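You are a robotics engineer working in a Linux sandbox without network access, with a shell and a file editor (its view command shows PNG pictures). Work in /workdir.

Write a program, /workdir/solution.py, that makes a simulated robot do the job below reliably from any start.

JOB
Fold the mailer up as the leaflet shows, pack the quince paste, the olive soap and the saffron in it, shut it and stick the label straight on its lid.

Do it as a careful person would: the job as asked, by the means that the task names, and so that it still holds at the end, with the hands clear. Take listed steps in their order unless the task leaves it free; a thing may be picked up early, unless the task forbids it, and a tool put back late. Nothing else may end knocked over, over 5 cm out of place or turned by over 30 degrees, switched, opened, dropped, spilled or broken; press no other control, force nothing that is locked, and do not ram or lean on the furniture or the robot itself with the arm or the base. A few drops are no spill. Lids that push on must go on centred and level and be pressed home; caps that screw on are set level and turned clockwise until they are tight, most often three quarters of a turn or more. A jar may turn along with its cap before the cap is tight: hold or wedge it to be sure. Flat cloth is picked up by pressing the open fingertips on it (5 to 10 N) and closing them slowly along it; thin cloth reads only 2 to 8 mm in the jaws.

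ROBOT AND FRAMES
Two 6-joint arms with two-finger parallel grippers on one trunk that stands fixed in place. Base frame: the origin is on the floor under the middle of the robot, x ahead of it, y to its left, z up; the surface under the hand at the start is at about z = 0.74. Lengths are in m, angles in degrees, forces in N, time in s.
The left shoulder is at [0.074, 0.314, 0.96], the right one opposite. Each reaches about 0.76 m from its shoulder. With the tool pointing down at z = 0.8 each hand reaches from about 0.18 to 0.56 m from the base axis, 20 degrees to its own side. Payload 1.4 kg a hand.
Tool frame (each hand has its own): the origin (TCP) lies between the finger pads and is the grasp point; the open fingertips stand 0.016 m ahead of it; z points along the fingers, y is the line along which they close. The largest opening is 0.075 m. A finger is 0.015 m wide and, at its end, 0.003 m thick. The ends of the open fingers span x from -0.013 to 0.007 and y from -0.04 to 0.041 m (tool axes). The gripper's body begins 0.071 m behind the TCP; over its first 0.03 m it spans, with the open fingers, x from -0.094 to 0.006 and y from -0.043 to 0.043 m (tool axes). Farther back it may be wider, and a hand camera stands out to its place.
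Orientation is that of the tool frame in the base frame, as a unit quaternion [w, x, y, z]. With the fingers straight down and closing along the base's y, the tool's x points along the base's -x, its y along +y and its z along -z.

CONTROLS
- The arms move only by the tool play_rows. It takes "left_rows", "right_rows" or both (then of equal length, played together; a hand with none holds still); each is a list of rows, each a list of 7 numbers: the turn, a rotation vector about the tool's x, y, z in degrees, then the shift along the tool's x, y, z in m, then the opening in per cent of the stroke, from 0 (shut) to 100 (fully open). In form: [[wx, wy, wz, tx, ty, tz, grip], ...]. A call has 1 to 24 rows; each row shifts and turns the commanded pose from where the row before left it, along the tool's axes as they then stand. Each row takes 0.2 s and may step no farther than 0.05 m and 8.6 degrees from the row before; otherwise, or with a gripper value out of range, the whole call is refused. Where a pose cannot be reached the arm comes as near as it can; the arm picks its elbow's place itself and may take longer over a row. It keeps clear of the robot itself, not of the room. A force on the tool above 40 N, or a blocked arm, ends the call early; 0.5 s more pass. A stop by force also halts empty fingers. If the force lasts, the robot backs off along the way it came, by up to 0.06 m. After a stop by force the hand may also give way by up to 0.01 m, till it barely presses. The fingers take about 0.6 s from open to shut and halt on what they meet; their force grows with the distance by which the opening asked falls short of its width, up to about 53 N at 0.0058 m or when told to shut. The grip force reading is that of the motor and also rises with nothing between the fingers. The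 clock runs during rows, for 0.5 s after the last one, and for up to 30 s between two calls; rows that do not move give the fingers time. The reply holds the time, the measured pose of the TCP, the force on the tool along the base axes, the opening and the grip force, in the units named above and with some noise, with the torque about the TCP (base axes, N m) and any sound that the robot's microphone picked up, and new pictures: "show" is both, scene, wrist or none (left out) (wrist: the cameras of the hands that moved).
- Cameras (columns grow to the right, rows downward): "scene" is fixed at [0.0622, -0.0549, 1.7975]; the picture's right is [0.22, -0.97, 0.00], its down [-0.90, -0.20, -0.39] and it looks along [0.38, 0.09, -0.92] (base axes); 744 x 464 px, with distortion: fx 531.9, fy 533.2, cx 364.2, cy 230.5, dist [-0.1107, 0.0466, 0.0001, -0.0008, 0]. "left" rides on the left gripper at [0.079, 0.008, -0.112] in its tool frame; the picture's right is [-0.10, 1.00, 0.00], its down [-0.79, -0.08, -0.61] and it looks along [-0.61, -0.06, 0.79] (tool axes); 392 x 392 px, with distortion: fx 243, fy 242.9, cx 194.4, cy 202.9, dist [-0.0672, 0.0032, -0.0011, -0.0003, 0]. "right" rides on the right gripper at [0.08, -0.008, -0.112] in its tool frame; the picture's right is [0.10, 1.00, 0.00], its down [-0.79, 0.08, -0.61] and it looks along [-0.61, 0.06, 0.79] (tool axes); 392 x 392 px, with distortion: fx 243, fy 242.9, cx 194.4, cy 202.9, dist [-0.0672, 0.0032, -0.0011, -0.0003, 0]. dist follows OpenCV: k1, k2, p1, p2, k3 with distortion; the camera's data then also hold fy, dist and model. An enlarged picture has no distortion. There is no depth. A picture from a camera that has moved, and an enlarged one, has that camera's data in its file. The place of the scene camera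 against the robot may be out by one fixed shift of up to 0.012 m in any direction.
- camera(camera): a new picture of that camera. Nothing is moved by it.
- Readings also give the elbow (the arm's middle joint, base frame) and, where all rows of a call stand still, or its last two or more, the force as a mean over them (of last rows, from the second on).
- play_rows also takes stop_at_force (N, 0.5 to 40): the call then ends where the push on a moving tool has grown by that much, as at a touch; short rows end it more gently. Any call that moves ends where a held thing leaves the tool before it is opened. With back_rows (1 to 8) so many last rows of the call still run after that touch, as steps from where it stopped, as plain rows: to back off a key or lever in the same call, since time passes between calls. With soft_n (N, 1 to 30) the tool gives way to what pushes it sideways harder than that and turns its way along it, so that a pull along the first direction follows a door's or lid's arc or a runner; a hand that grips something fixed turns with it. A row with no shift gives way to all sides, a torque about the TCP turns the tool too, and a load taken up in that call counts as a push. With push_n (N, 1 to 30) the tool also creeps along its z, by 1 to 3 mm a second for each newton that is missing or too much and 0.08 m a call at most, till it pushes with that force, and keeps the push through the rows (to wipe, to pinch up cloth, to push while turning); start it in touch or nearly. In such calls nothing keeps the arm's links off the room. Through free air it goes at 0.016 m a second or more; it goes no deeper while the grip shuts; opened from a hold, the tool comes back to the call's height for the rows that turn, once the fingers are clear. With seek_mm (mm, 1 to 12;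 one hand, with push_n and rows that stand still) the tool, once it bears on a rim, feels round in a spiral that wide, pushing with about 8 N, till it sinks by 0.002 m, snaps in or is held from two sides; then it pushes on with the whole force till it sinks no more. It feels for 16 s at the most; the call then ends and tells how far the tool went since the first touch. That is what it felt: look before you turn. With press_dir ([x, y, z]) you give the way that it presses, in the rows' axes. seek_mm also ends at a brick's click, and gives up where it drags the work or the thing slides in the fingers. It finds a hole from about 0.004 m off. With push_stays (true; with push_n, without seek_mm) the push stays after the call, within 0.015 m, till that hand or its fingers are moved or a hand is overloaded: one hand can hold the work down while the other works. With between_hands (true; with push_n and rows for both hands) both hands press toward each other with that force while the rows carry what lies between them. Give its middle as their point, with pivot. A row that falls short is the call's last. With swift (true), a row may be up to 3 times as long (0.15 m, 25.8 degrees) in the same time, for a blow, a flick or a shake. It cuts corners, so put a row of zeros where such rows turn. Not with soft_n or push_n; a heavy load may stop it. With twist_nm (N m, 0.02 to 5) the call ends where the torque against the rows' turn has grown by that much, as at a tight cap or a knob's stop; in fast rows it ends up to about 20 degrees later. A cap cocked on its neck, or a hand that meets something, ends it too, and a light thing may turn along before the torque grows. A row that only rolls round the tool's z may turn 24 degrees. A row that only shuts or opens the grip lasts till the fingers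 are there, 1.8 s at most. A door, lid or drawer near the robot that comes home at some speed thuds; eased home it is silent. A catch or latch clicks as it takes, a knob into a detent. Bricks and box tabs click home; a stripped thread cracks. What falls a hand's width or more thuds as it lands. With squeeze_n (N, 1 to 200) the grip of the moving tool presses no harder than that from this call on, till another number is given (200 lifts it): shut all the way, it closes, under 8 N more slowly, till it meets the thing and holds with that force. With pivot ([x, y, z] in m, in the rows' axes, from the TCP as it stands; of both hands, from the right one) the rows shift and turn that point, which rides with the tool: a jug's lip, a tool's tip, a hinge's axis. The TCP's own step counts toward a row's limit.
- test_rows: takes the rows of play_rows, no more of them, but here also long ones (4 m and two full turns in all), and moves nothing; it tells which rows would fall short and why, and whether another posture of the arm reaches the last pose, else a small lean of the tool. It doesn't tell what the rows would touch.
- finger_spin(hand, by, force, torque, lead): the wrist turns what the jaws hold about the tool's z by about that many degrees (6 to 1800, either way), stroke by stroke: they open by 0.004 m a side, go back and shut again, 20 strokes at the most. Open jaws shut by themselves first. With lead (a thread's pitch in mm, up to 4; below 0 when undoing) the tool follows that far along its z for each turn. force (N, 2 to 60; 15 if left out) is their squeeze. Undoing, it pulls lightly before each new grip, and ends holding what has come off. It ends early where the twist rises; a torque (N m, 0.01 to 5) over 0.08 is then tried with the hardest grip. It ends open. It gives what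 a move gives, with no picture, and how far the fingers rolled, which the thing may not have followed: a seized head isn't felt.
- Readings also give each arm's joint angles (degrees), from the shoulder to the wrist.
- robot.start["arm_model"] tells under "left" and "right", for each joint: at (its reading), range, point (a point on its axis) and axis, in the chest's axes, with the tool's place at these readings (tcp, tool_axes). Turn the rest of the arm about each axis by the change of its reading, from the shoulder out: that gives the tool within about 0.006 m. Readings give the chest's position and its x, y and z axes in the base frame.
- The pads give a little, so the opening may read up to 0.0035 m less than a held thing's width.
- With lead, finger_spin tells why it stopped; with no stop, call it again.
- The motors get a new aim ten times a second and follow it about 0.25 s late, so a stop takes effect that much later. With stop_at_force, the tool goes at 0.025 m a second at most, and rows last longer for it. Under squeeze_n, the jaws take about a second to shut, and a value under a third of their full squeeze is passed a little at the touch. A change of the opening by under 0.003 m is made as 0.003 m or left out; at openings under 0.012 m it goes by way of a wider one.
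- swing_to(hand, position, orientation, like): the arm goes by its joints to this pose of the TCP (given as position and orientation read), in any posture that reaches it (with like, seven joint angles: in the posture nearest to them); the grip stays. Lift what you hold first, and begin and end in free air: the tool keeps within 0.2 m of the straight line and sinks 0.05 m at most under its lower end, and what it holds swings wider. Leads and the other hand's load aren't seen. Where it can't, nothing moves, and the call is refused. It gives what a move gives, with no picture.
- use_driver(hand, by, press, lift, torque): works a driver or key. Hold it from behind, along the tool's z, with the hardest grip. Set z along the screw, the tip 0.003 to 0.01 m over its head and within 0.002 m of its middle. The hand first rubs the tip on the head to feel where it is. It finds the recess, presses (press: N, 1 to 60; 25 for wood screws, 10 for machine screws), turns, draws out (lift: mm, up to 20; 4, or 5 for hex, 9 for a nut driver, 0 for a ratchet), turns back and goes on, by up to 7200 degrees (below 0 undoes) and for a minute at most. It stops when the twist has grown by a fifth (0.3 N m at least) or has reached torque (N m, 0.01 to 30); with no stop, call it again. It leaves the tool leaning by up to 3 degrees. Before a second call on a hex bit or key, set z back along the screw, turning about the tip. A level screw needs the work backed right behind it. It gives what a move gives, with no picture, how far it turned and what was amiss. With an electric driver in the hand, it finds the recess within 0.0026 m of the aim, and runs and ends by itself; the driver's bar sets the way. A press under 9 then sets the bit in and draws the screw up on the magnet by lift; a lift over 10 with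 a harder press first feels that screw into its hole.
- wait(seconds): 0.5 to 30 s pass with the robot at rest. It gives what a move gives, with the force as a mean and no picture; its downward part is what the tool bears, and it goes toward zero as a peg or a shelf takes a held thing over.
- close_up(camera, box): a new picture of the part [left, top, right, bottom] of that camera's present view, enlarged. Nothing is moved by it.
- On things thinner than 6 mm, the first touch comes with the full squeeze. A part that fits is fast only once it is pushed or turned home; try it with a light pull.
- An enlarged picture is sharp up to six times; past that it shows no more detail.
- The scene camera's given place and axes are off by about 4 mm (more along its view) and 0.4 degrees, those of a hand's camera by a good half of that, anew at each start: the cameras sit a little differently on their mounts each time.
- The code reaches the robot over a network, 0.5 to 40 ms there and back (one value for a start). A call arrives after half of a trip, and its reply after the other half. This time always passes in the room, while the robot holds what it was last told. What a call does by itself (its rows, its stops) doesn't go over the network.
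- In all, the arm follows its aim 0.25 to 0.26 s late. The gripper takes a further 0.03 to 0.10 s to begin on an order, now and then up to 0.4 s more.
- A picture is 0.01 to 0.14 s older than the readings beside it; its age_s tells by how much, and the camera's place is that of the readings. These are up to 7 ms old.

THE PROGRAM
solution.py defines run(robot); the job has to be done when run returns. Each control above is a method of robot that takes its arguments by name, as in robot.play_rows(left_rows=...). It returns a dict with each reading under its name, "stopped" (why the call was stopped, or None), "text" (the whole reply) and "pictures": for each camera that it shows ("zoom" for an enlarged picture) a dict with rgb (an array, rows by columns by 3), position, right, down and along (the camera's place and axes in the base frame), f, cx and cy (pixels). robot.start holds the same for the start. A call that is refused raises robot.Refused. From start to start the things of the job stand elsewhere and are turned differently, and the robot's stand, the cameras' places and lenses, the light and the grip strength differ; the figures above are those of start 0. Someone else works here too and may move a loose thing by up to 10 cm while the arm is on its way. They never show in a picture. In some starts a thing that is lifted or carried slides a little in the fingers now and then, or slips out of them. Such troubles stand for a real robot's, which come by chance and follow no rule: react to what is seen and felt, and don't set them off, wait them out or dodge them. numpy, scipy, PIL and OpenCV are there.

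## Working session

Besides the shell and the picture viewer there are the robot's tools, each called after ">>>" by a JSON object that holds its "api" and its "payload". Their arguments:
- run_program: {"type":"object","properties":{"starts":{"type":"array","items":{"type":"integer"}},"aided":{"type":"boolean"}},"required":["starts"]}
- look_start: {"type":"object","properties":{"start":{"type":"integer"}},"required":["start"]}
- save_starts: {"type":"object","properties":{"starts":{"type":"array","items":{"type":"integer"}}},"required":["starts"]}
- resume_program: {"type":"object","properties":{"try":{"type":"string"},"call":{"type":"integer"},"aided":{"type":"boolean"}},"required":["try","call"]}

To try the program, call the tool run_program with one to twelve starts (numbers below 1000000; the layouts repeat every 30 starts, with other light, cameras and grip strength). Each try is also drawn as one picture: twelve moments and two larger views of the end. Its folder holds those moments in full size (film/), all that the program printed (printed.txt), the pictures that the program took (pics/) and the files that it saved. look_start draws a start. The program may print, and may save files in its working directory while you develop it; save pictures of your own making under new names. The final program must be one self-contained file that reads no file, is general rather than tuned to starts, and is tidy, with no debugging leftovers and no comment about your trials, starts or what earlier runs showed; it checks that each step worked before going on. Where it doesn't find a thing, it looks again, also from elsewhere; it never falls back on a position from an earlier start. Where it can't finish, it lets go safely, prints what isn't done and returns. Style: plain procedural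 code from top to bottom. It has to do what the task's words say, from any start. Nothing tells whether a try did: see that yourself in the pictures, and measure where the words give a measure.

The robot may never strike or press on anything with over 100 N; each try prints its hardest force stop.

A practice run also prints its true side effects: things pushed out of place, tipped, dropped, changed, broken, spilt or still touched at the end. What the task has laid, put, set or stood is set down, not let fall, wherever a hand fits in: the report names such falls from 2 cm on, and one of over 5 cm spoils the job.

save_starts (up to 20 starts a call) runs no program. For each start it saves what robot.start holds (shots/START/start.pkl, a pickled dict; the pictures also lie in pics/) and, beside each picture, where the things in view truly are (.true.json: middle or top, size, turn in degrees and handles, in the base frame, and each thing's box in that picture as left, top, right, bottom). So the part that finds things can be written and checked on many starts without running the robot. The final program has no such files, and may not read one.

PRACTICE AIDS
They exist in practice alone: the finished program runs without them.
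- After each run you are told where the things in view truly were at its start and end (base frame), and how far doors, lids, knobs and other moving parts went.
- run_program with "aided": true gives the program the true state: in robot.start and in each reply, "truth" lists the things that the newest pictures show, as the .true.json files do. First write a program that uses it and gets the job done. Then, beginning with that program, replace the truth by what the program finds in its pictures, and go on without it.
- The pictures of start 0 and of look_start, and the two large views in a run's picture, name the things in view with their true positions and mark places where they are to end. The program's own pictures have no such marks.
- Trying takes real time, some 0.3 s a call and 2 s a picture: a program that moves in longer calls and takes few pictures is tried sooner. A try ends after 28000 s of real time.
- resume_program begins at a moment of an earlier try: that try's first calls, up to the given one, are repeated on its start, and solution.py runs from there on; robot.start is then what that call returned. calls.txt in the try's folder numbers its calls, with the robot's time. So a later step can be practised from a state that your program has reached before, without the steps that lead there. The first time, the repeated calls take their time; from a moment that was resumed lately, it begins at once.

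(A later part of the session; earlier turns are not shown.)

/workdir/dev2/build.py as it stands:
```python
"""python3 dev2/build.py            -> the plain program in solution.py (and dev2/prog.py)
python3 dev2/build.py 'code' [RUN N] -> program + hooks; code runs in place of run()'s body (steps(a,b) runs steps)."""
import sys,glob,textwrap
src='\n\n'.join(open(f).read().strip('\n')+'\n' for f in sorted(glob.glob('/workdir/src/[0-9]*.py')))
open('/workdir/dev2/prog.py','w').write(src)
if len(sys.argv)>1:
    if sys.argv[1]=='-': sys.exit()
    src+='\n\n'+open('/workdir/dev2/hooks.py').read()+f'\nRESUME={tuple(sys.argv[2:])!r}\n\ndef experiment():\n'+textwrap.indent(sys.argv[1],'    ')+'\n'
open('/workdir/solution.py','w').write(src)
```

```bash
cd /workdir; cat src/7_close.py
```

```text
# ---------------------------------------------------------------- packing and shutting

LID_HINGE = np.array([0.053, 0.065])
LID_LENGTH = 0.1047


def pack_cartons():
    """The quince paste pushes the soap over to the left, and the saffron pushes both."""
    hand_over("right", level(0.40, 0.12, -112), x=0.045, wall=90)
    let_go()
    park()
    for name, xs in zip(CARTONS, ((-0.032, -0.032, -0.032), (0.026, 0.026, 0.006), (0.048, 0.056, 0.044))):
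        if not inside(name):
            S["things"].update({"mailer": (S["M"], (0.19, 0.115, 0.066)),
                                "lid": (S["M"] @ shift(0.075 * Y), (0.28, 0.04, 0.23))})
            pack(name, xs)


def lid_frame(panel, **angles):
    """Where the flat blank's frame lies for the lid or a flap of it, the back wall being upright."""
    return S["M"] @ panel_frames({**S["angles"], "back": 91, **angles})[panel]


def wing_axes(hand):
    s, (c, d) = SIGN[hand], cos_sin(50)
    return tool_axes([-s * d, -c, 0], s * X)


def break_wing(hand):
    """Pinches a wing and rolls it in: while its crease is whole, a push would rather bend the lid."""
    wing = f"{hand} wing"

    def grip(angle):
        return lid_frame(wing, **{wing: angle}) @ frame(wing_axes(hand), [0.114 * SIGN[hand], 0.17, 0])
    start = S["angles"][wing]
    fly(hand, backed(grip(start), 0.06), gap=0.036)
    go(hand, grip(start), step=0.02)
    go(hand, grip(start), gap=0.0, squeeze_n=200, hold=1)
    require(opening(hand) > 0.001, f"the {wing} is not between the fingers")
    go(hand, [grip(angle) for angle in np.linspace(start, 72, 7)[1:]], turn=6, hold=3)
    go(hand, [grip(55), grip(38)], turn=7)
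    go(hand, [(grip(38), NO_FORCE, 0.03)] * 2 + [backed(grip(38), 0.055)], step=0.02)


def push_wing(hand):
    """Pushes a wing in with one finger and squeezes it flat on the lid, so that it springs back to square."""
    s, held, lid, R = SIGN[hand], aimed(OTHER[hand]), lid_frame("lid"), wing_axes(hand)

    def tip(angle, gap, force=0.0):
        (c, d), radius = cos_sin(angle), np.interp(angle, [60, 110], [0.034, 0.042])
        depth = radius * d + np.interp(angle, [0, 20, 50, 90, 140], [-0.005, 0.004, 0.002, 0.001, 0.004])
        point = [s * (0.0865 + radius * c + 0.0015 * d), np.interp(angle, [40, 80], [0.166, 0.176]), depth - gap / 2]
        return lid @ frame(R, point), S["M"][:3, :3].T @ lid[:3, :3] @ [-s * force * d, 0, force * c], gap
    if S["angles"][f"{hand} wing"] < 25:
        break_wing(hand)
    start = tip(0, 0.03)[0]
    fly(hand, shifted(backed(start, 0.03), [0.01 * s, 0, 0.02]), gap=0.03)
    go(hand, start, (held, -16 * UP), step=0.02)
    go(hand, [tip(25, 0.045), tip(45, 0.06, 0.8), tip(58, 0.07, 1.4),
              *(tip(angle, 0.07, 2) for angle in (72, 85, 100, 115, 130))], feel=hand)
    go(hand, [tip(140, 0.056, 1.5), (lid @ frame(R, [0.046 * s, 0.178, 0.005]), -s * X, 0.0)], step=0.003, hold=3,
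       squeeze_n=200)
    pause(3)
    go(hand, [tip(140, 0.056)] + [tip(angle, 0.07) for angle in (120, 100, 80)])
    go(hand, shifted(backed(aimed(hand), 0.04), [0.02 * s, 0, 0.02]), (held, -8 * UP), step=0.03)
    fly(hand, standby(hand), hold=1)


def fold_wings():
    for hand, goal, grip in (("left", level(0.41, 0.07, -78), dict(x=0.045)),
                             ("right", level(0.41, 0.10, -98), dict(x=0.04, lean=1.1, height=0.045))):
        if S["angles"].get(f"{hand} wing", 0) < 86:
            hand_over(OTHER[hand], goal, wall=89.5, **grip)
            see()
            fold(f"{hand} wing", 98, 86, lambda: push_wing(hand), tries=2)


def on_tuck(lid, tuck, x=0.04, radius=0.038):
    """The right hand's pose that pinches the tuck flap from its right corner."""
    c, d = cos_sin(42)
    return lid_frame("tuck", lid=lid, tuck=tuck) @ frame(tool_axes([-d, -c, 0], X), [x, 0.2237 + radius, 0])


def bend_tuck():
    """Pinches the tuck flap and rolls it in past square; the right hand keeps it there."""
    lid, tuck = S["angles"]["lid"], S["angles"]["tuck"] + 3
    start = on_tuck(lid, tuck)
    fly("right", backed(start, 0.07), gap=0.052)
    go("right", start, step=0.02)
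    go("right", start, gap=0.0, squeeze_n=200, hold=1)
    require(opening("right") > 0.001, "the tuck flap is not between the fingers")
    go("right", [(on_tuck(np.interp(t, [0, 0.7], [lid, -21]), tuck + t * (108 - tuck)),
                  min(3 * t, 1) * (2 * Y - 6 * UP)) for t in np.linspace(0, 1, 13)[1:]], step=0.01, turn=6)


def ridge_axes(lid):
    return leaning(-1, 45, np.interp(lid, [-20, 0, 25, 50, 62, 80, 90], [10, 7, -6, -22, -25, 0, 5]), 0)


def astride_ridge(lid, tuck, radius, force, extra=0.0):
    """The left jaws over the ridge of lid and tuck flap: one finger on the flap at this radius, one behind the lid."""
    m, n, R = np.array(cos_sin(lid)), np.array(cos_sin(lid + tuck)), ridge_axes(lid)
    p = LID_HINGE + LID_LENGTH * np.array([-m[1], m[0]]) + radius * np.array([-n[1], n[0]]) + CARD / 2 * n
    gap = min(((LID_HINGE - p) @ m + CARD / 2) / abs(R[1:, 1] @ m) + extra, STROKE)
    return finger(S["M"] @ frame(R, [-0.012, *p]), 0.006, -np.sign(R[1, 1]) * gap / 2), np.array([0, *force]), gap


def on_lid(lid, force, gap=0.044):
    """The left hand's rear finger on the lid near the ridge."""
    m, R = np.array(cos_sin(lid)), ridge_axes(lid)
    p = LID_HINGE + (LID_LENGTH - 0.033) * np.array([-m[1], m[0]]) + CARD / 2 * m
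    return finger(S["M"] @ frame(R, [-0.012, *p]), 0.006, np.sign(R[1, 1]) * gap / 2), -force * UP, gap


def take_over_tuck():
    """The left jaws come down over the ridge and keep the flap bent, and the right hand leaves."""
    first = astride_ridge(-17, 106, 0.047, (0, 0), 0.016)
    fly("left", [S["M"] @ frame(leaning(-1, 40, -12, 0), [-0.1, -0.02, 0.2]), shifted(first[0], [-0.03, 0, 0.025])],
        gap=0.068)
    go("left", [first, astride_ridge(-17, 110, 0.047, (0.2, -4), 0.008)])
    go("right", aimed("right"))
    go("right", aimed("right"), gap=0.012, hold=1)
    go("right", [on_tuck(-21, 105, 0.05, 0.07), on_tuck(-21, 95, 0.08, 0.085)], step=0.015)
    fly("right", standby("right"))


def lower_lid():
    """Swings the lid down till the tuck flap is inside the front wall."""
    go("left", [astride_ridge(*key) for key in (
        (-10, 114, 0.047, (0.5, -4.8), 0.002), (0, 114, 0.047, (0.6, -4.6)), (12, 114, 0.047, (0.6, -4.5)),
        (25, 114, 0.047, (1, -4.5)), (38, 114, 0.047, (1.2, -4.2)), (50, 114, 0.047, (1.5, -4)),
        (56, 114, 0.046, (1.5, -4)), (63, 114, 0.044, (1.5, -4.2)))], step=0.005, hold=1)
    go("left", [on_lid(72, 4.5), on_lid(80, 4.5), on_lid(90, 5)], step=0.004)


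def press_lid():
    """Presses the lid home; while it stops short, it is worked to either side in turn."""
    home, _, gap = on_lid(90, 0)
    for sideways in (0, 3, -3, 4, -4, 5, -5, 5, -5):
        go("left", [(home, -4 * UP, gap), (home, sideways * X - 10 * UP, gap)], hold=5)
        if pose("left")[2, 3] < home[2, 3] + 0.003:
            break
        go("left", [(home, -2 * UP, gap), raised(home, 0.016)])
    go("left", [aimed("left"), raised(home, 0.02), shifted(home, [0, -0.02, 0.09])])


def shut_lid():
    if S["angles"]["lid"] > 70:
        fly("left", shifted(on_lid(75, 0)[0], [0, -0.02, 0.06]), gap=0.044)
        go("left", on_lid(75, 0))
    else:
        if S["held"] and S["held"][0] == "left":
            carry(level(0.41, 0.10, -90))
        else:
            hand_over("left", level(0.41, 0.10, -90), x=0.04, lean=1.1, wall=89.5, height=0.045)
        see()
        bend_tuck()
        let_go()
        take_over_tuck()
        lower_lid()
    press_lid()
    stand_by()
    S["angles"]["tuck"] = 88
    see({"lid": 88})
    require(S["angles"]["lid"] > 86, "the lid doesn't stay shut")


# ---------------------------------------------------------------- the label

LABEL_PLACE = np.array([0.017, 0.0, 0.064])


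def label_grip(pitch, turn):
    """The hand's pose on the label's free end, in the label's frame; it is pitched, then turned in the jaws' plane."""
    return frame(rot(X, -pitch) @ rot(UP, turn) @ tool_axes(Y, X), [0, -0.029, 0.003])


def laying(turn, slope, pitch, height=0.0):
    """The hand's pose with the label's far end over its place on the lid and its near end raised by the slope."""
    far = LABEL_PLACE + [0, 0.042, height]
    return S["M"] @ frame(label_grip(pitch, turn)[:3, :3], far + rot(X, -slope) @ (-0.071 * Y))


def label_near(L, least):
    """The label's pose if the scene camera shows that share of it near L, else None."""
    seen = fit_thing("label", scene_of(apply(L, corners(SIZES["label"])), 0.04), L, least)
    return seen and seen[0]


def take_label():
    """Pinches the end that overhangs the feeder and peels the label off; returns the hand's turn on it."""
    L = find("label")
    grips = [(pitch, turn) for pitch in (30, 40, 50) for turn in (-15, 0, -25, 15)]

    def awkwardness(grip):
        way = [L @ shift([0, -back, up]) @ label_grip(*grip)
               for back, up in ((0.02, 0.1), (0.03, 0.03), (0, 0), (0, 0.11))]
        miss = max(best_joints("right", T)[1] for T in (*way, laying(grip[1], 8, 30)))
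        elbow = best_joints("right", way[2])[0][2]
        return max(miss, 0.5), not fits("right", way[2], 0.03, but=["label", "feeder"]), -min(elbow, 35)
    pitch, turn = min(grips, key=awkwardness)

    def moved(back, up):
        return L @ shift([0, -back, up]) @ label_grip(pitch, turn)
    fly("right", [moved(0.02, 0.1), moved(0.03, 0.03)], gap=0.034)
    go("right", [moved(0.022, 0), moved(0, 0)], step=0.01, hold=6, feel="right")
    stay("right", 0.0, squeeze_n=15, hold=2)
    go("right", [moved(-0.003, 0.012), moved(-0.008, 0.03), moved(-0.01, 0.055)], step=0.004)
    go("right", moved(0, 0.11), step=0.015)
    fly("right", laying(turn, 30, 30, 0.05))
    require(label_near(L, 0.75) is None, "the label stays on its feeder")
    return turn


def lay_label(turn):
    """Lays the label down from its far end on; the left hand keeps it there while the right slides off the glue."""
    go("right", laying(turn, 30, 30, 0.015), hold=3)
    drooping, off_course = hinge(-0.029 * Y, X, -6), shift((pose("right") - aimed("right"))[:3, 3] - 0.001 * UP)
    due = S["M"] @ shift(LABEL_PLACE + [0, 0.042, 0.015]) @ hinge(0 * X, X, -30) @ shift(-0.042 * Y) @ drooping
    due = off_course @ due
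    seen, mend = label_near(due, 0.55), np.eye(4)
    if seen is not None:
        flat = level(*due[:2, 3], yaw_of(due))
        error = np.linalg.inv(flat) @ seen
        mend = flat @ level(-error[0, 3], 0, -yaw_of(error), 0) @ np.linalg.inv(flat)
    down = [laying(turn, 30, 30, 0.015)] * 6 + [laying(turn, slope, max(slope, 26)) for slope in (30, 20, 12, 8)]
    go("right", [mend @ T for T in down], step=0.004, hold=1, feel="right")
    press("left", LABEL_PLACE + 0.016 * Y, [0.6, -0.25, -0.8], 7, (0, 0, 0.04), camera=0.3 * Y - X)
    end = aimed("right")
    go("right", end, gap=0.006, hold=2)
    go("right", [shifted(end, [0, -0.016, 0.002]), shifted(end, [0, -0.026, 0.004])], step=0.004)
    unpress("left", (-0.05, 0.02, 0.04))
    go("right", [shifted(end, [0.01, -0.028, 0.025]), shifted(end, [0.1, -0.01, 0.06])], step=0.02)
    fly("right", parked("right"))


def press_label():
    """Dabs the label down along its whole length."""
    def over(y, height):
        return finger(at(LABEL_PLACE + [0, y, height], [0.05, 0.25, -1], -Y), x=0.006)
    fly("left", over(0.012, 0.02), gap=0.03)
    for y in (0.012, -0.001, -0.013, -0.025, -0.037, 0.025, 0.037):
        dab = [(over(y, -0.001), -8 * UP)] * 3
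        go("left", [over(y, 0.008), over(y, 0.002), over(y, 0), *dab, over(y, 0), over(y, 0.008)], step=0.012)
    go("left", over(0, 0.05), step=0.02)
    park()


def stick_label():
    place = S["M"] @ shift(LABEL_PLACE)
    park()
    if label_near(place, 0.6) is None:
        lay_label(take_label())
    press_label()
    seen = label_near(place, 0.6)
    if seen is None:
        fly("left", standby("left"), hold=1)
        seen, _ = fit_thing("label", snapshot("left"), place, 0.6) or (None, None)
        park()
    require(seen is not None, "the label is not on the lid")
    require(apart(seen, place)[1] < 6, "the label is askew")
```

```bash
cd /workdir; python3 dev2/build.py 'steps(12,13,cheat=False)' 105_start95 1044 105_start65 998; ls runs | tail -20; grep -n "STEP\|step" runs/105_start95/log.txt | tail -5; grep -n "STEP\|step" runs/105_start65/log.txt | tail -5
```

```text
103_start73
103_start74
103_start77
103_start78
103_start79
104_start64
105_start15
105_start28
105_start64
105_start65
105_start67
105_start69
105_start72
105_start74
105_start78
105_start79
105_start95
105_start96
106_start67
107_start67
```

>>> {"api": "resume_program", "payload": {"try": "105_start95", "call": 1044, "aided": true}}

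```text
start 95: the program ran to its end; ended at 1132 s after 78 calls; force stops 0; side effects: none; picture: runs/108_start95/film.png
truly, at the start (base frame, m): mailer middle [0.45, 0.131, 0.741], turned -75.0 degrees; quince paste middle [0.45, 0.397, 0.749], turned -35.0 degrees; mailer inside top [0.454, 0.132, 0.743], turned -75.0 degrees; olive soap middle [0.307, 0.335, 0.749], turned 73.0 degrees; saffron middle [0.47, -0.226, 0.748], turned 127.0 degrees; label middle [0.622, -0.203, 0.815], turned -125.0 degrees; mailer left front ear middle [0.339, 0.219, 0.741], turned to -0.0 degrees (shut 90.0, open 0.0); mailer right front ear middle [0.398, -0.001, 0.741], turned to -0.0 degrees (shut 90.0, open 0.0); mailer left outer wall middle [0.418, 0.252, 0.741], turned to -0.0 degrees (shut 90.0, open 0.0); mailer left wall top middle [0.409, 0.287, 0.741], turned to 0.0 degrees (shut 90.0, open 0.0); mailer left inner wall middle [0.4, 0.321, 0.741], turned to 0.0 degrees (shut 90.0, open 0.0); mailer front wall middle [0.367, 0.108, 0.741], turned to 0.0 degrees (shut 90.0, open 0.0); mailer right wall top middle [0.492, -0.026, 0.741], turned to 0.0 degrees (shut 90.0, open 0.0); mailer right inner wall middle [0.501, -0.06, 0.741], turned to 0.0 degrees (shut 90.0, open 0.0); mailer right outer wall middle [0.483, 0.009, 0.741], turned to -0.0 degrees (shut 90.0, open 0.0); mailer left back ear middle [0.503, 0.262, 0.741], turned to 0.0 degrees (shut 90.0, open 0.0)
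truly, at the end (base frame, m): mailer middle [0.416, 0.124, 0.741], turned -87.0 degrees; quince paste middle [0.423, 0.118, 0.752], turned 1.0 degrees; mailer inside top [0.42, 0.125, 0.743], turned -87.0 degrees; olive soap middle [0.419, 0.168, 0.752], turned 0.0 degrees; label middle [0.415, 0.106, 0.806], turned -88.0 degrees; mailer left wall top middle [0.411, 0.214, 0.807], turned to 80.7 degrees (shut 90.0, open 0.0); mailer left front ear middle [0.38, 0.213, 0.773], turned to 89.5 degrees (shut 90.0, open 0.0); mailer left outer wall middle [0.41, 0.218, 0.774], turned to 89.6 degrees (shut 90.0, open 0.0); mailer left inner wall middle [0.411, 0.211, 0.776], turned to 98.6 degrees (shut 90.0, open 0.0); mailer left lid wing middle [0.413, 0.203, 0.781], turned to 99.2 degrees (shut 90.0, open 0.0); mailer left back ear middle [0.44, 0.216, 0.772], turned to 89.5 degrees (shut 90.0, open 0.0)
truly, parts that move: mailer left front ear turns from 90 (shut) to 0 (open) degrees: -0 at the start, -68.3 to 144 on the way, 89.5 at the end; mailer right front ear turns from 90 (shut) to 0 (open) degrees: -0 at the start, -68.3 to 142.1 on the way, 89.5 at the end; mailer left outer wall turns from 90 (shut) to 0 (open) degrees: -0 at the start, -0 to 90.4 on the way, 89.6 at the end; mailer left wall top turns from 90 (shut) to 0 (open) degrees: 0 at the start, 0 to 98.9 on the way, 80.7 at the end; mailer left inner wall turns from 90 (shut) to 0 (open) degrees: 0 at the start, 0 to 105.8 on the way, 98.6 at the end; mailer front wall turns from 90 (shut) to 0 (open) degrees: 0 at the start, 0 to 158.5 on the way, 89.4 at the end; mailer right wall top turns from 90 (shut) to 0 (open) degrees: 0 at the start, 0 to 97.7 on the way, 80.5 at the end; mailer right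 inner wall turns from 90 (shut) to 0 (open) degrees: 0 at the start, 0 to 109.3 on the way, 98.8 at the end
```

```bash
cd /workdir; cat src/1_geometry.py src/2_motion.py
```

```text
"""Folds a card mailer, packs three cartons into it, shuts it and sticks a label on its lid.

Poses are 4x4 matrices in the base frame. A hand's pose is that of its fingers' ends, with the tool's axes.
The mailer's frame lies in the middle of its floor: X to its right, Y towards its lid, Z up.
"""
import itertools
import re

import cv2
import numpy as np
from scipy.optimize import least_squares
from scipy.spatial.transform import Rotation

TABLE = 0.74
CARD = 0.003
STROKE = 0.075
HANDS = ("left", "right")
OTHER = {"left": "right", "right": "left"}
SIGN = {"left": -1, "right": 1}
X, Y, UP = np.eye(3)
S = {}


class Trouble(Exception):
    """A step did not go as it should."""


class Slip(Trouble):
    """What a hand carried has left it."""


def require(condition, complaint):
    if not condition:
        raise Trouble(complaint)


# ---------------------------------------------------------------- geometry

def unit(v):
    return np.asarray(v, float) / (np.linalg.norm(v) + 1e-12)


def rot(axis, degrees):
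    return cv2.Rodrigues(unit(axis) * np.radians(degrees))[0]


def rotvec(R):
    return np.degrees(Rotation.from_matrix(R).as_rotvec())


def cos_sin(degrees):
    return np.cos(np.radians(degrees)), np.sin(np.radians(degrees))


def frame(R, p):
    T = np.eye(4)
    T[:3, :3], T[:3, 3] = R, p
    return T


def shift(p):
    return frame(np.eye(3), p)


def hinge(point, axis, degrees):
    R = rot(axis, degrees)
    return frame(R, point - R @ point)


def apply(T, points):
    return np.asarray(points, float) @ T[:3, :3].T + T[:3, 3]


def level(x, y, yaw, z=TABLE + CARD / 2):
    return frame(rot(UP, yaw), [x, y, z])


def yaw_of(T):
    return np.degrees(np.arctan2(T[1, 0], T[0, 0]))


def apart(a, b):
    """Distance and angle between two poses."""
    return np.linalg.norm(b[:3, 3] - a[:3, 3]), np.linalg.norm(rotvec(a[:3, :3].T @ b[:3, :3]))


def between(a, b, n):
    turn = rotvec(a[:3, :3].T @ b[:3, :3])
    return [frame(a[:3, :3] @ rot(turn, t * np.linalg.norm(turn)), a[:3, 3] + t * (b[:3, 3] - a[:3, 3]))
            for t in np.arange(1, n + 1) / n]


def raised(T, height):
    return shift(height * UP) @ T


def backed(T, distance):
    return T @ shift([0, 0, -distance])


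def tool_axes(pointing, camera):
    """Tool axes with the fingers along `pointing` and the camera's side towards `camera`."""
    z = unit(pointing)
    x = unit(camera - z * (z @ camera))
    return np.column_stack([x, np.cross(z, x), z])


def corners(size):
    """Corners of a block that stands on the origin."""
    return np.array(list(itertools.product((-0.5, 0.5), (-0.5, 0.5), (0, 1)))) * size


def distance_to(T, size, points):
    """How near the points come to a block that stands at T."""
    local = apply(np.linalg.inv(T), points) - size[2] / 2 * UP
    return np.linalg.norm(np.maximum(np.abs(local) - np.divide(size, 2), 0), axis=-1).min()


def rim(T, size):
    """Points round the foot of a block that stands at T."""
    return apply(T, border(corners(size)[[0, 4, 6, 2], :2], 0.01)[0])


# ---------------------------------------------------------------- the things

SIZES = {"olive soap": (0.06, 0.04, 0.018), "quince paste": (0.075, 0.048, 0.018), "saffron": (0.052, 0.036, 0.017),
         "label": (0.056, 0.084, 0.0002), "feeder": (0.12, 0.118, 0.076)}
CARTONS = ("olive soap", "quince paste", "saffron")


def mailer_panels():
    """For each panel its parent, a point on its crease, the crease's axis and its outline in the flat blank."""
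    def mirrored(half):
        return half + [(-x, y) for x, y in half[::-1]]
    panels = {
        "base": (None, None, None, mirrored([(.0932, -.054), (.0932, .054)])),
        "front": ("base", -.054 * Y, -X,
                  mirrored([(.004, -.1085), (.009, -.1122), (.0107, -.1183), (.09, -.1183), (.09, -.054)])),
        "back": ("base", .054 * Y, X, mirrored([(.09, .054), (.09, .119)])),
        "lid": ("back", .119 * Y, X, mirrored([(.0824, .119), (.0824, .2237)])),
        "tuck": ("lid", .2237 * Y, X,
                 mirrored([(.0772, .2237), (.0772, .2605), (.074, .2716), (.0658, .2795), (.0547, .2826)]))}
    ear = [(.09, .0575), (.135, .0575), (.139, .0614), (.139, .1013), (.1144, .1155), (.09, .117)]
    wing = [(.0824, .1215), (.0946, .1234), (.107, .13), (.119, .141), (.129, .153), (.1377, .1657), (.1377, .1973),
            (.0824, .2167)]
    outer = [(.0932, -.054), (.0985, -.0555), (.158, -.0555), (.158, .0555), (.0985, .0555), (.0932, .054)]
    top = [(.158, -.0515), (.1652, -.0512), (.1652, .0512), (.158, .0515)]
    inner = [(.1652, -.0512), (.227, -.048), (.227, .048), (.1652, .0512)]
    for side, s in SIGN.items():
        for name, parent, x, outline in (
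                ("front ear", "front", .0897, [(x, -y) for x, y in ear[::-1]]), ("back ear", "back", .0897, ear),
                ("wing", "lid", .082, wing), ("outer", "base", .0932, outer), ("top", f"{side} outer", .1582, top),
                ("inner", f"{side} top", .1652, inner)):
            panels[f"{side} {name}"] = (parent, s * x * X, -s * Y, [(s * x, y) for x, y in outline[::s]])
    return panels


PANELS = mailer_panels()


def panel_frames(angles):
    """Where the flat blank's frame lies for each panel, in the mailer's frame, with the creases at these angles."""
    frames = {"base": np.eye(4)}
    for name, (parent, point, axis, _) in PANELS.items():
        if parent:
            frames[name] = frames[parent] @ hinge(point, axis, angles.get(name, 0.0))
    return frames


def border(outline, step):
    """Points along an outline, with their outward normals."""
    outline = np.c_[outline, np.zeros(len(outline))]
    points, normals = [], []
    for a, b in zip(outline, np.roll(outline, -1, 0)):
        n = max(1, round(np.linalg.norm(b - a) / step))
        points += [a + t * (b - a) for t in (np.arange(n) + 0.5) / n]
        normals += [np.cross(unit(b - a), UP)] * n
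    return np.array(points), np.array(normals)


def within(name, point):
    return cv2.pointPolygonTest(np.float32(PANELS[name][3]), (float(point[0]), float(point[1])), False) >= 0


def cut_edge():
    """Points on the upper side of the flat blank's cut edge, with their outward normals."""
    points, normals = map(np.vstack, zip(*(border(panel[3], 0.005) for panel in PANELS.values())))
    free = [not any(within(name, p + d * n) for name in PANELS for d in (0.001, 0.005))
            for p, n in zip(points, normals)]
    return points[free] + CARD / 2 * UP, normals[free]


OUTLINE, OUTWARD = cut_edge()


def blank_mask(yaw, half, cell):
    """The flat blank on a square grid whose columns run along x and rows along y."""
    n = round(half / cell)
    mask = np.zeros((2 * n + 1, 2 * n + 1), np.uint8)
    for panel in PANELS.values():
        outline = np.array(panel[3]) @ rot(UP, yaw)[:2, :2].T / cell + n
        cv2.fillPoly(mask, [np.int32(np.round(outline * 16))], 1, shift=4)
    return mask


# ---------------------------------------------------------------- the arms

JOINTS = [0, 1, 3, 4, 5, 6]
TIP = shift([0, 0, 0.016])
SINK = -0.0015 * UP
STIFFNESS = np.radians([80.0, 80.0, 80.0, 10.0, 10.0, 10.0])  # of the servos, N m a degree
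FLEX = np.array([0.05, 0.05, 0.06, 0.45, 0.9, 0.5])  # give behind the encoders, degrees a N m
LAG = np.array([0.25, 1.0, 0.55, 0.6, 0.5, 0.45])  # degrees that friction holds a joint back
SAG = np.array([0.0, 0.14, 0.08, 0.0, 0.0, 0.0])
MASSES = np.array([0, 1.3, 1.0, 0.4, 0.4, 0.7])
MOST_GIVE = 0.08
MOST_TRIM = 3.0
NO_FORCE = np.zeros(3)
FINGER_SECTIONS = ((0, -.008, .003), (.015, -.018, .005), (.03, -.028, .007), (.045, -.042, .013), (.058, -.057, .018),
                   (.073, -.092, .024), (.105, -.094, .024))  # distance from the end, far edge, thickness


def finger_points(gap):
    return [(x, s * (gap / 2 + thick), -d) for s in (1, -1) for d, edge, thick in FINGER_SECTIONS
            for x in np.linspace(edge, 0.006, 4)]


def read_pose(hand):
    w, x, y, z = S["reply"][hand + "_orientation"]
    return frame(Rotation.from_quat([x, y, z, w]).as_matrix(), S["reply"][hand + "_position"])


def read_joints(hand):
    return np.array(S["reply"][hand + "_joint angles"])[JOINTS]


def opening(hand):
    return S["reply"][hand + "_opening"]


def begin(robot):
    """Sets up what is known of the arms. `errors` holds joint zeros, base shift and the camera's mount."""
    S.clear()
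    S.update(robot=robot, reply=robot.start, M=np.eye(4), angles={}, things={}, card={}, held=None, load=None,
             clicks=0, latched=[])
    S["scene"] = {**robot.start["pictures"]["scene"], "correction": np.eye(4)}
    chest = np.array(robot.start["chest position"])
    for hand in HANDS:
        model = robot.start["arm_model"][hand]
        S[hand] = dict(
            zero=np.array(model["at"])[JOINTS], range=np.array(model["range"])[JOINTS].T,
            points=np.array(model["point"])[JOINTS] + chest, axes=np.array([unit(model["axis"][j]) for j in JOINTS]),
            tool=frame(Rotation.from_matrix(np.array(model["tool_axes"]).T).as_matrix(), model["tcp"] + chest),
            errors=np.zeros(15), contact=np.zeros(3), way=np.zeros(6), gap=STROKE, sightings=[])
        start_afresh(hand)


def start_afresh(hand):
    """Takes the measured pose for the commanded one."""
    S[hand].update(command=read_pose(hand), sent=read_joints(hand), push=NO_FORCE)
    S[hand]["aim"] = joints(hand)


def settle(hand):
    """Makes the measured pose the commanded one, for the robot too."""
    S[hand]["command"], reading = read_pose(hand), S["reply"]
    call("swing_to", hand=hand, position=list(reading[hand + "_position"]),
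         orientation=list(reading[hand + "_orientation"]), like=list(reading[hand + "_joint angles"]))


def call(name, **arguments):
    try:
        reply = getattr(S["robot"], name)(**arguments)
    except S["robot"].Refused as refusal:
        raise Trouble(f"{name} was refused: {refusal}")
    if "left_position" in reply:
        S["reply"] = reply
        S["clicks"] += any("heard" in line and "click" in line for line in reply["text"].splitlines())
    return reply


def chain(hand, q):
    """The TCP's pose, the joints' points and the joints' axes at the joint angles q."""
    arm, T, points, axes = S[hand], np.eye(4), [], []
    for point, axis, turn in zip(arm["points"], arm["axes"], q - arm["zero"]):
        points.append(apply(T, point))
        axes.append(T[:3, :3] @ axis)
        T = T @ hinge(point, axis, turn)
    return T @ arm["tool"], np.array(points), np.array(axes)


def torques(hand, q, push, weight=0.0):
    """Joint torques from what the fingers push against and from the arm's weight."""
    T, points, axes = chain(hand, q)
    centres = np.array([points[0], points[1:3].mean(0), points[2:4].mean(0), *points[3:5], apply(T, [-0.03, 0, -0.1])])
    moments = np.cumsum((MASSES[:, None] * centres)[::-1], 0)[::-1] - np.cumsum(MASSES[::-1])[::-1, None] * points
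    levers = apply(T @ TIP, S[hand]["contact"]) - points
    return (axes * (np.cross(moments, -9.8 * weight * UP) - np.cross(levers, push))).sum(1)


def joints(hand):
    """The joints' true angles."""
    q = read_joints(hand)
    return q + S[hand]["errors"][:6] + FLEX * torques(hand, q, S[hand]["push"], 1.0)


def tip_at(hand, q):
    return shift(S[hand]["errors"][6:9] + SINK) @ chain(hand, q)[0] @ TIP


def pose(hand):
    return tip_at(hand, joints(hand))


def aimed(hand):
    return tip_at(hand, S[hand]["aim"])


def limits(hand):
    """The joints' usable range, short of their stops and of a stretched elbow."""
    low, high = S[hand]["range"] + S[hand]["errors"][:6]
    return low + [2, 2, 20, 2, 2, 2], high - 2


def solve_joints(hand, T, q):
    """Joint angles near q for the pose T and by how much they miss it; at a joint's limit the attitude gives way."""
    low, high = limits(hand)
    goal, tried = shift(-S[hand]["errors"][6:9] - SINK) @ T, []
    for _ in range(50):
        now, points, axes = chain(hand, q)
        now = now @ TIP
        error = np.r_[goal[:3, 3] - now[:3, 3], np.radians(rotvec(goal[:3, :3] @ now[:3, :3].T))]
        tried.append((q, np.linalg.norm(error[:3]) / 0.003 + np.degrees(np.linalg.norm(error[3:])) / 10))
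        J = np.vstack([np.cross(axes, now[:3, 3] - points).T, axes.T])
        step = np.linalg.lstsq(np.vstack([J, 0.01 * np.eye(6)]), np.r_[error, np.zeros(6)], rcond=None)[0]
        stuck = ((q <= low) & (step < 0)) | ((q >= high) & (step > 0))
        if stuck.any():
            weights = np.repeat([1, 0.02], 3)
            J = np.vstack([weights[:, None] * J * ~stuck, 0.002 * np.eye(6)])
            step = np.linalg.lstsq(J, np.r_[weights * error, np.zeros(6)], rcond=None)[0]
        if np.abs(step).max() < 1e-4:
            break
        q = np.clip(q + np.degrees(step) * min(1, 0.4 / np.abs(step).max()), low, high)
    return min(tried, key=lambda result: result[1])


def best_joints(hand, T):
    """As solve_joints, in whichever posture reaches T; a miss under 1 is near enough."""
    tried = []
    for roll in (0, -80, 80):
        tried.append(solve_joints(hand, T, np.array([30.0 * SIGN[hand], 40, 85, 30, 90, roll])))
        if tried[-1][1] < 0.1:
            break
    return min(tried, key=lambda result: result[1])


def track(hand, way, step, turn):
    """Rows of (joints, force, gap) along straight lines through a pose, or a list of poses.

    A pose may come in a tuple with the force to push with there (in the mailer's frame) and the jaws' gap.
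    """
    q, T, force, gap, rows = S[hand]["aim"], aimed(hand), S[hand]["push"], S[hand]["gap"], []
    for stop in way if isinstance(way, list) else [way]:
        goal, push, *wanted = stop if isinstance(stop, tuple) else (stop, NO_FORCE)
        push, wanted = S["M"][:3, :3] @ push, wanted[0] if wanted else gap
        distance, angle = apart(T, goal)
        n = int(np.ceil(max(distance / step, angle / turn, np.linalg.norm(push - force) / 7, 1e-6)))
        for t, P in zip(np.arange(1, n + 1) / n, between(T, goal, n)):
            q, miss = solve_joints(hand, P, q)
            require(miss < 1, f"the {hand} hand can't reach")
            f = force + t * (push - force)
            give = apart(chain(hand, q - torques(hand, q, f) / STIFFNESS)[0], chain(hand, q)[0])[0]
            rows.append((q, f * min(1, MOST_GIVE / (give + 1e-9)), gap + t * (wanted - gap)))
        T, force, gap = goal, push, wanted
    return rows


def by_joints(hand, way):
    """Rows of (joints, force, gap) that turn all joints evenly from pose to pose."""
    start, rows = S[hand]["aim"], []
    for T in way if isinstance(way, list) else [way]:
        goal, miss = best_joints(hand, T)
        require(miss < 1, f"the {hand} hand can't reach")
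        poses = [tip_at(hand, q) for q in np.linspace(start, goal, 9)]
        n = 8 * np.max([np.divide(apart(a, b), (0.04, 7.5)) for a, b in zip(poses, poses[1:])])
        n = int(max(n, np.abs(goal - start).max() / 8)) + 1
        rows += [(q, NO_FORCE, S[hand]["gap"]) for q in np.linspace(start, goal, n + 1)[1:]]
        start = goal
    return rows


def next_row(hand, q, force, gap):
    """The row that brings the soft arm to q while it pushes with that force."""
    arm = S[hand]
    sent = q - arm["errors"][:6] - FLEX * torques(hand, q, force, 1.0) - torques(hand, q, force) / STIFFNESS
    arm["way"] = np.clip(arm["way"] + (sent - arm["sent"]) / 0.15, -1, 1)
    target = np.clip(sent - SAG + LAG * arm["way"], arm["range"][0] + 1.2, arm["range"][1] - 1.2)
    move = np.linalg.inv(arm["command"]) @ chain(hand, target)[0]
    turn, offset = rotvec(move[:3, :3]), move[:3, 3]
    turn, offset = unit(turn) * min(np.linalg.norm(turn), 8.5), unit(offset) * min(np.linalg.norm(offset), 0.049)
    arm.update(command=arm["command"] @ frame(rot(turn, np.linalg.norm(turn)), offset), aim=q, push=force, sent=sent,
               gap=gap)
    return [float(v) for v in (*turn, *offset, np.clip(100 * gap / STROKE, 0, 100))]


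def missing_force(hand):
    """The further push that would bring the fingers to where they are aimed."""
    levers = np.array([torques(hand, S[hand]["aim"], direction) for direction in np.eye(3)])
    return np.linalg.solve(levers * np.radians(1 / STIFFNESS) @ levers.T, (aimed(hand) - pose(hand))[:3, 3])


def drive(paths, hold=0, feel=None, **options):
    """Plays the hands' rows together, and the last of them `hold` more times.

    The forces are eased where the robot would take them for a block or for a move against its own body.
    The hand named by `feel` goes a few rows at a time and trims its force so as to stay on its way.
    """
    total, done, ease = max(map(len, paths.values())) + hold, 0, 1.0
    trim = dict.fromkeys(paths, NO_FORCE)
    while done < total:
        span, before = range(done, min(done + (3 if feel else 24), total)), {hand: dict(S[hand]) for hand in paths}
        rows = {hand + "_rows": [next_row(hand, q, ease * (force + trim[hand]), gap)
                                 for q, force, gap in (path[min(k, len(path) - 1)] for k in span)]
                for hand, path in paths.items()}
        verdict = call("test_rows", **rows)["text"]
        if "fall short" in verdict:
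            for hand in paths:
                S[hand].update(before[hand])
            ease -= 0.15
            require(ease > 0.3, verdict)
            continue
        reply = call("play_rows", **rows, **options)
        stopped, done = reply["stopped"] or "", span.stop
        on_course = all(apart(pose(hand), aimed(hand))[0] < 0.02 for hand in paths)
        if "held thing" in stopped and S["load"] not in paths or "blocked" in stopped and on_course and ease > 0.6:
            done = span.start + int(re.search(r"row (\d+)", stopped).group(1)) - 1
            total, ease = total + 2, ease - 0.15 * ("blocked" in stopped)
            for hand in HANDS:
                S[hand]["command"] = read_pose(hand)
                if hand not in paths and S[hand]["push"].any():
                    stay(hand, S[hand]["gap"], hold=2)
        elif stopped:
            for hand in HANDS:
                start_afresh(hand)
            raise (Slip if "held thing" in stopped else Trouble)(stopped)
        elif short := re.search(r"out of reach.*?row (\d+)", reply["text"]):
            done, total, ease = span.start + int(short.group(1)), total + 2, ease - 0.15
            for hand in paths:
                settle(hand)
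            require(ease > 0.5, "a move fell short")
        elif feel:
            wanted = trim[feel] + 0.7 * missing_force(feel)
            trim[feel] = unit(wanted) * min(np.linalg.norm(wanted), MOST_TRIM)


def allowed(hand, way, gap):
    """Whether the robot finds that the hand can go through these poses without meeting its body."""
    qs = [q - S[hand]["errors"][:6] for q, _, _ in by_joints(hand, way)]
    poses = [S[hand]["command"], *(chain(hand, q)[0] for q in qs[::-(len(qs) // 24 + 1)][::-1])]
    moves = [np.linalg.inv(a) @ b for a, b in zip(poses, poses[1:])]
    rows = [[float(v) for v in (*rotvec(move[:3, :3]), *move[:3, 3], 100 * gap / STROKE)] for move in moves]
    return "fall short" not in call("test_rows", **{hand + "_rows": rows})["text"]


def go(hand, way, other=None, gap=None, step=0.008, turn=5.0, **options):
    """Moves a hand, and the other one along with it if it has a way too, in straight lines."""
    if gap is not None:
        S[hand]["gap"] = gap
    ways = {hand: way, OTHER[hand]: other}
    drive({h: track(h, w, step, turn) for h, w in ways.items() if w is not None}, **options)


def fly(hand, way, other=None, gap=None, **options):
    """As go, but through free air and by the joints; a gap is for both hands."""
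    ways = {h: w for h, w in ((hand, way), (OTHER[hand], other)) if w is not None}
    for h in ways if gap is not None else ():
        S[h]["gap"] = gap
    drive({h: by_joints(h, w) for h, w in ways.items()}, **options)


def stay(hand, gap, **options):
    """Sets the jaws while the arm keeps its place and its push."""
    drive({hand: [(S[hand]["aim"], S[hand]["push"], gap)]}, **options)


def pause(seconds):
    call("wait", seconds=seconds)


def at(point, pointing, camera):
    """A hand's pose given in the mailer's frame."""
    return S["M"] @ frame(tool_axes(pointing, np.asarray(camera, float)), point)


def shifted(T, offset):
    return shift(S["M"][:3, :3] @ offset) @ T


def finger(T, x=0.0, y=0.0):
    """The hand's pose that puts the point (x, y) of the fingers' ends at T."""
    return T @ shift([-x, -y, 0])


def resting(T):
    """The hand's pose that puts the lowest corner of the shut fingers at T."""
    return finger(T, 0.006 if T[2, 0] < 0 else -0.008, -0.003 * np.sign(T[2, 1]))


def turned(T, point, axis, degrees):
    """T turned about a line given in the mailer's frame."""
    return hinge(apply(S["M"], point), S["M"][:3, :3] @ axis, degrees) @ T


def fingertip(hand):
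    """Where the hand touches, in the mailer's frame."""
    return apply(np.linalg.inv(S["M"]) @ pose(hand), S[hand]["contact"])


def shoulder(hand):
    return S[hand]["points"][0] * [1, 1, 0]


def nearer_hand(T):
    return "left" if T[1, 3] > 0.05 else "right"


def parked(hand):
    s = SIGN[hand]
    return frame(tool_axes([0.1, -0.15 * s, -1], np.array([-1, s, 0])), [0.22, -0.48 * s, 0.97])


def park():
    fly("left", parked("left"), parked("right"), gap=STROKE, hold=1)


def standby(hand):
    """A pose beside the mailer from which the hand's camera sees it."""
    s = SIGN[hand]
    return frame(tool_axes([0.2 - 0.1 * s, 1.05 * s, -1], -X), S["M"][:3, 3] + [0.015 * s - 0.085, -0.235 * s, 0.17])


def stand_by():
    fly("left", standby("left"), standby("right"), gap=0.0, hold=1)
```

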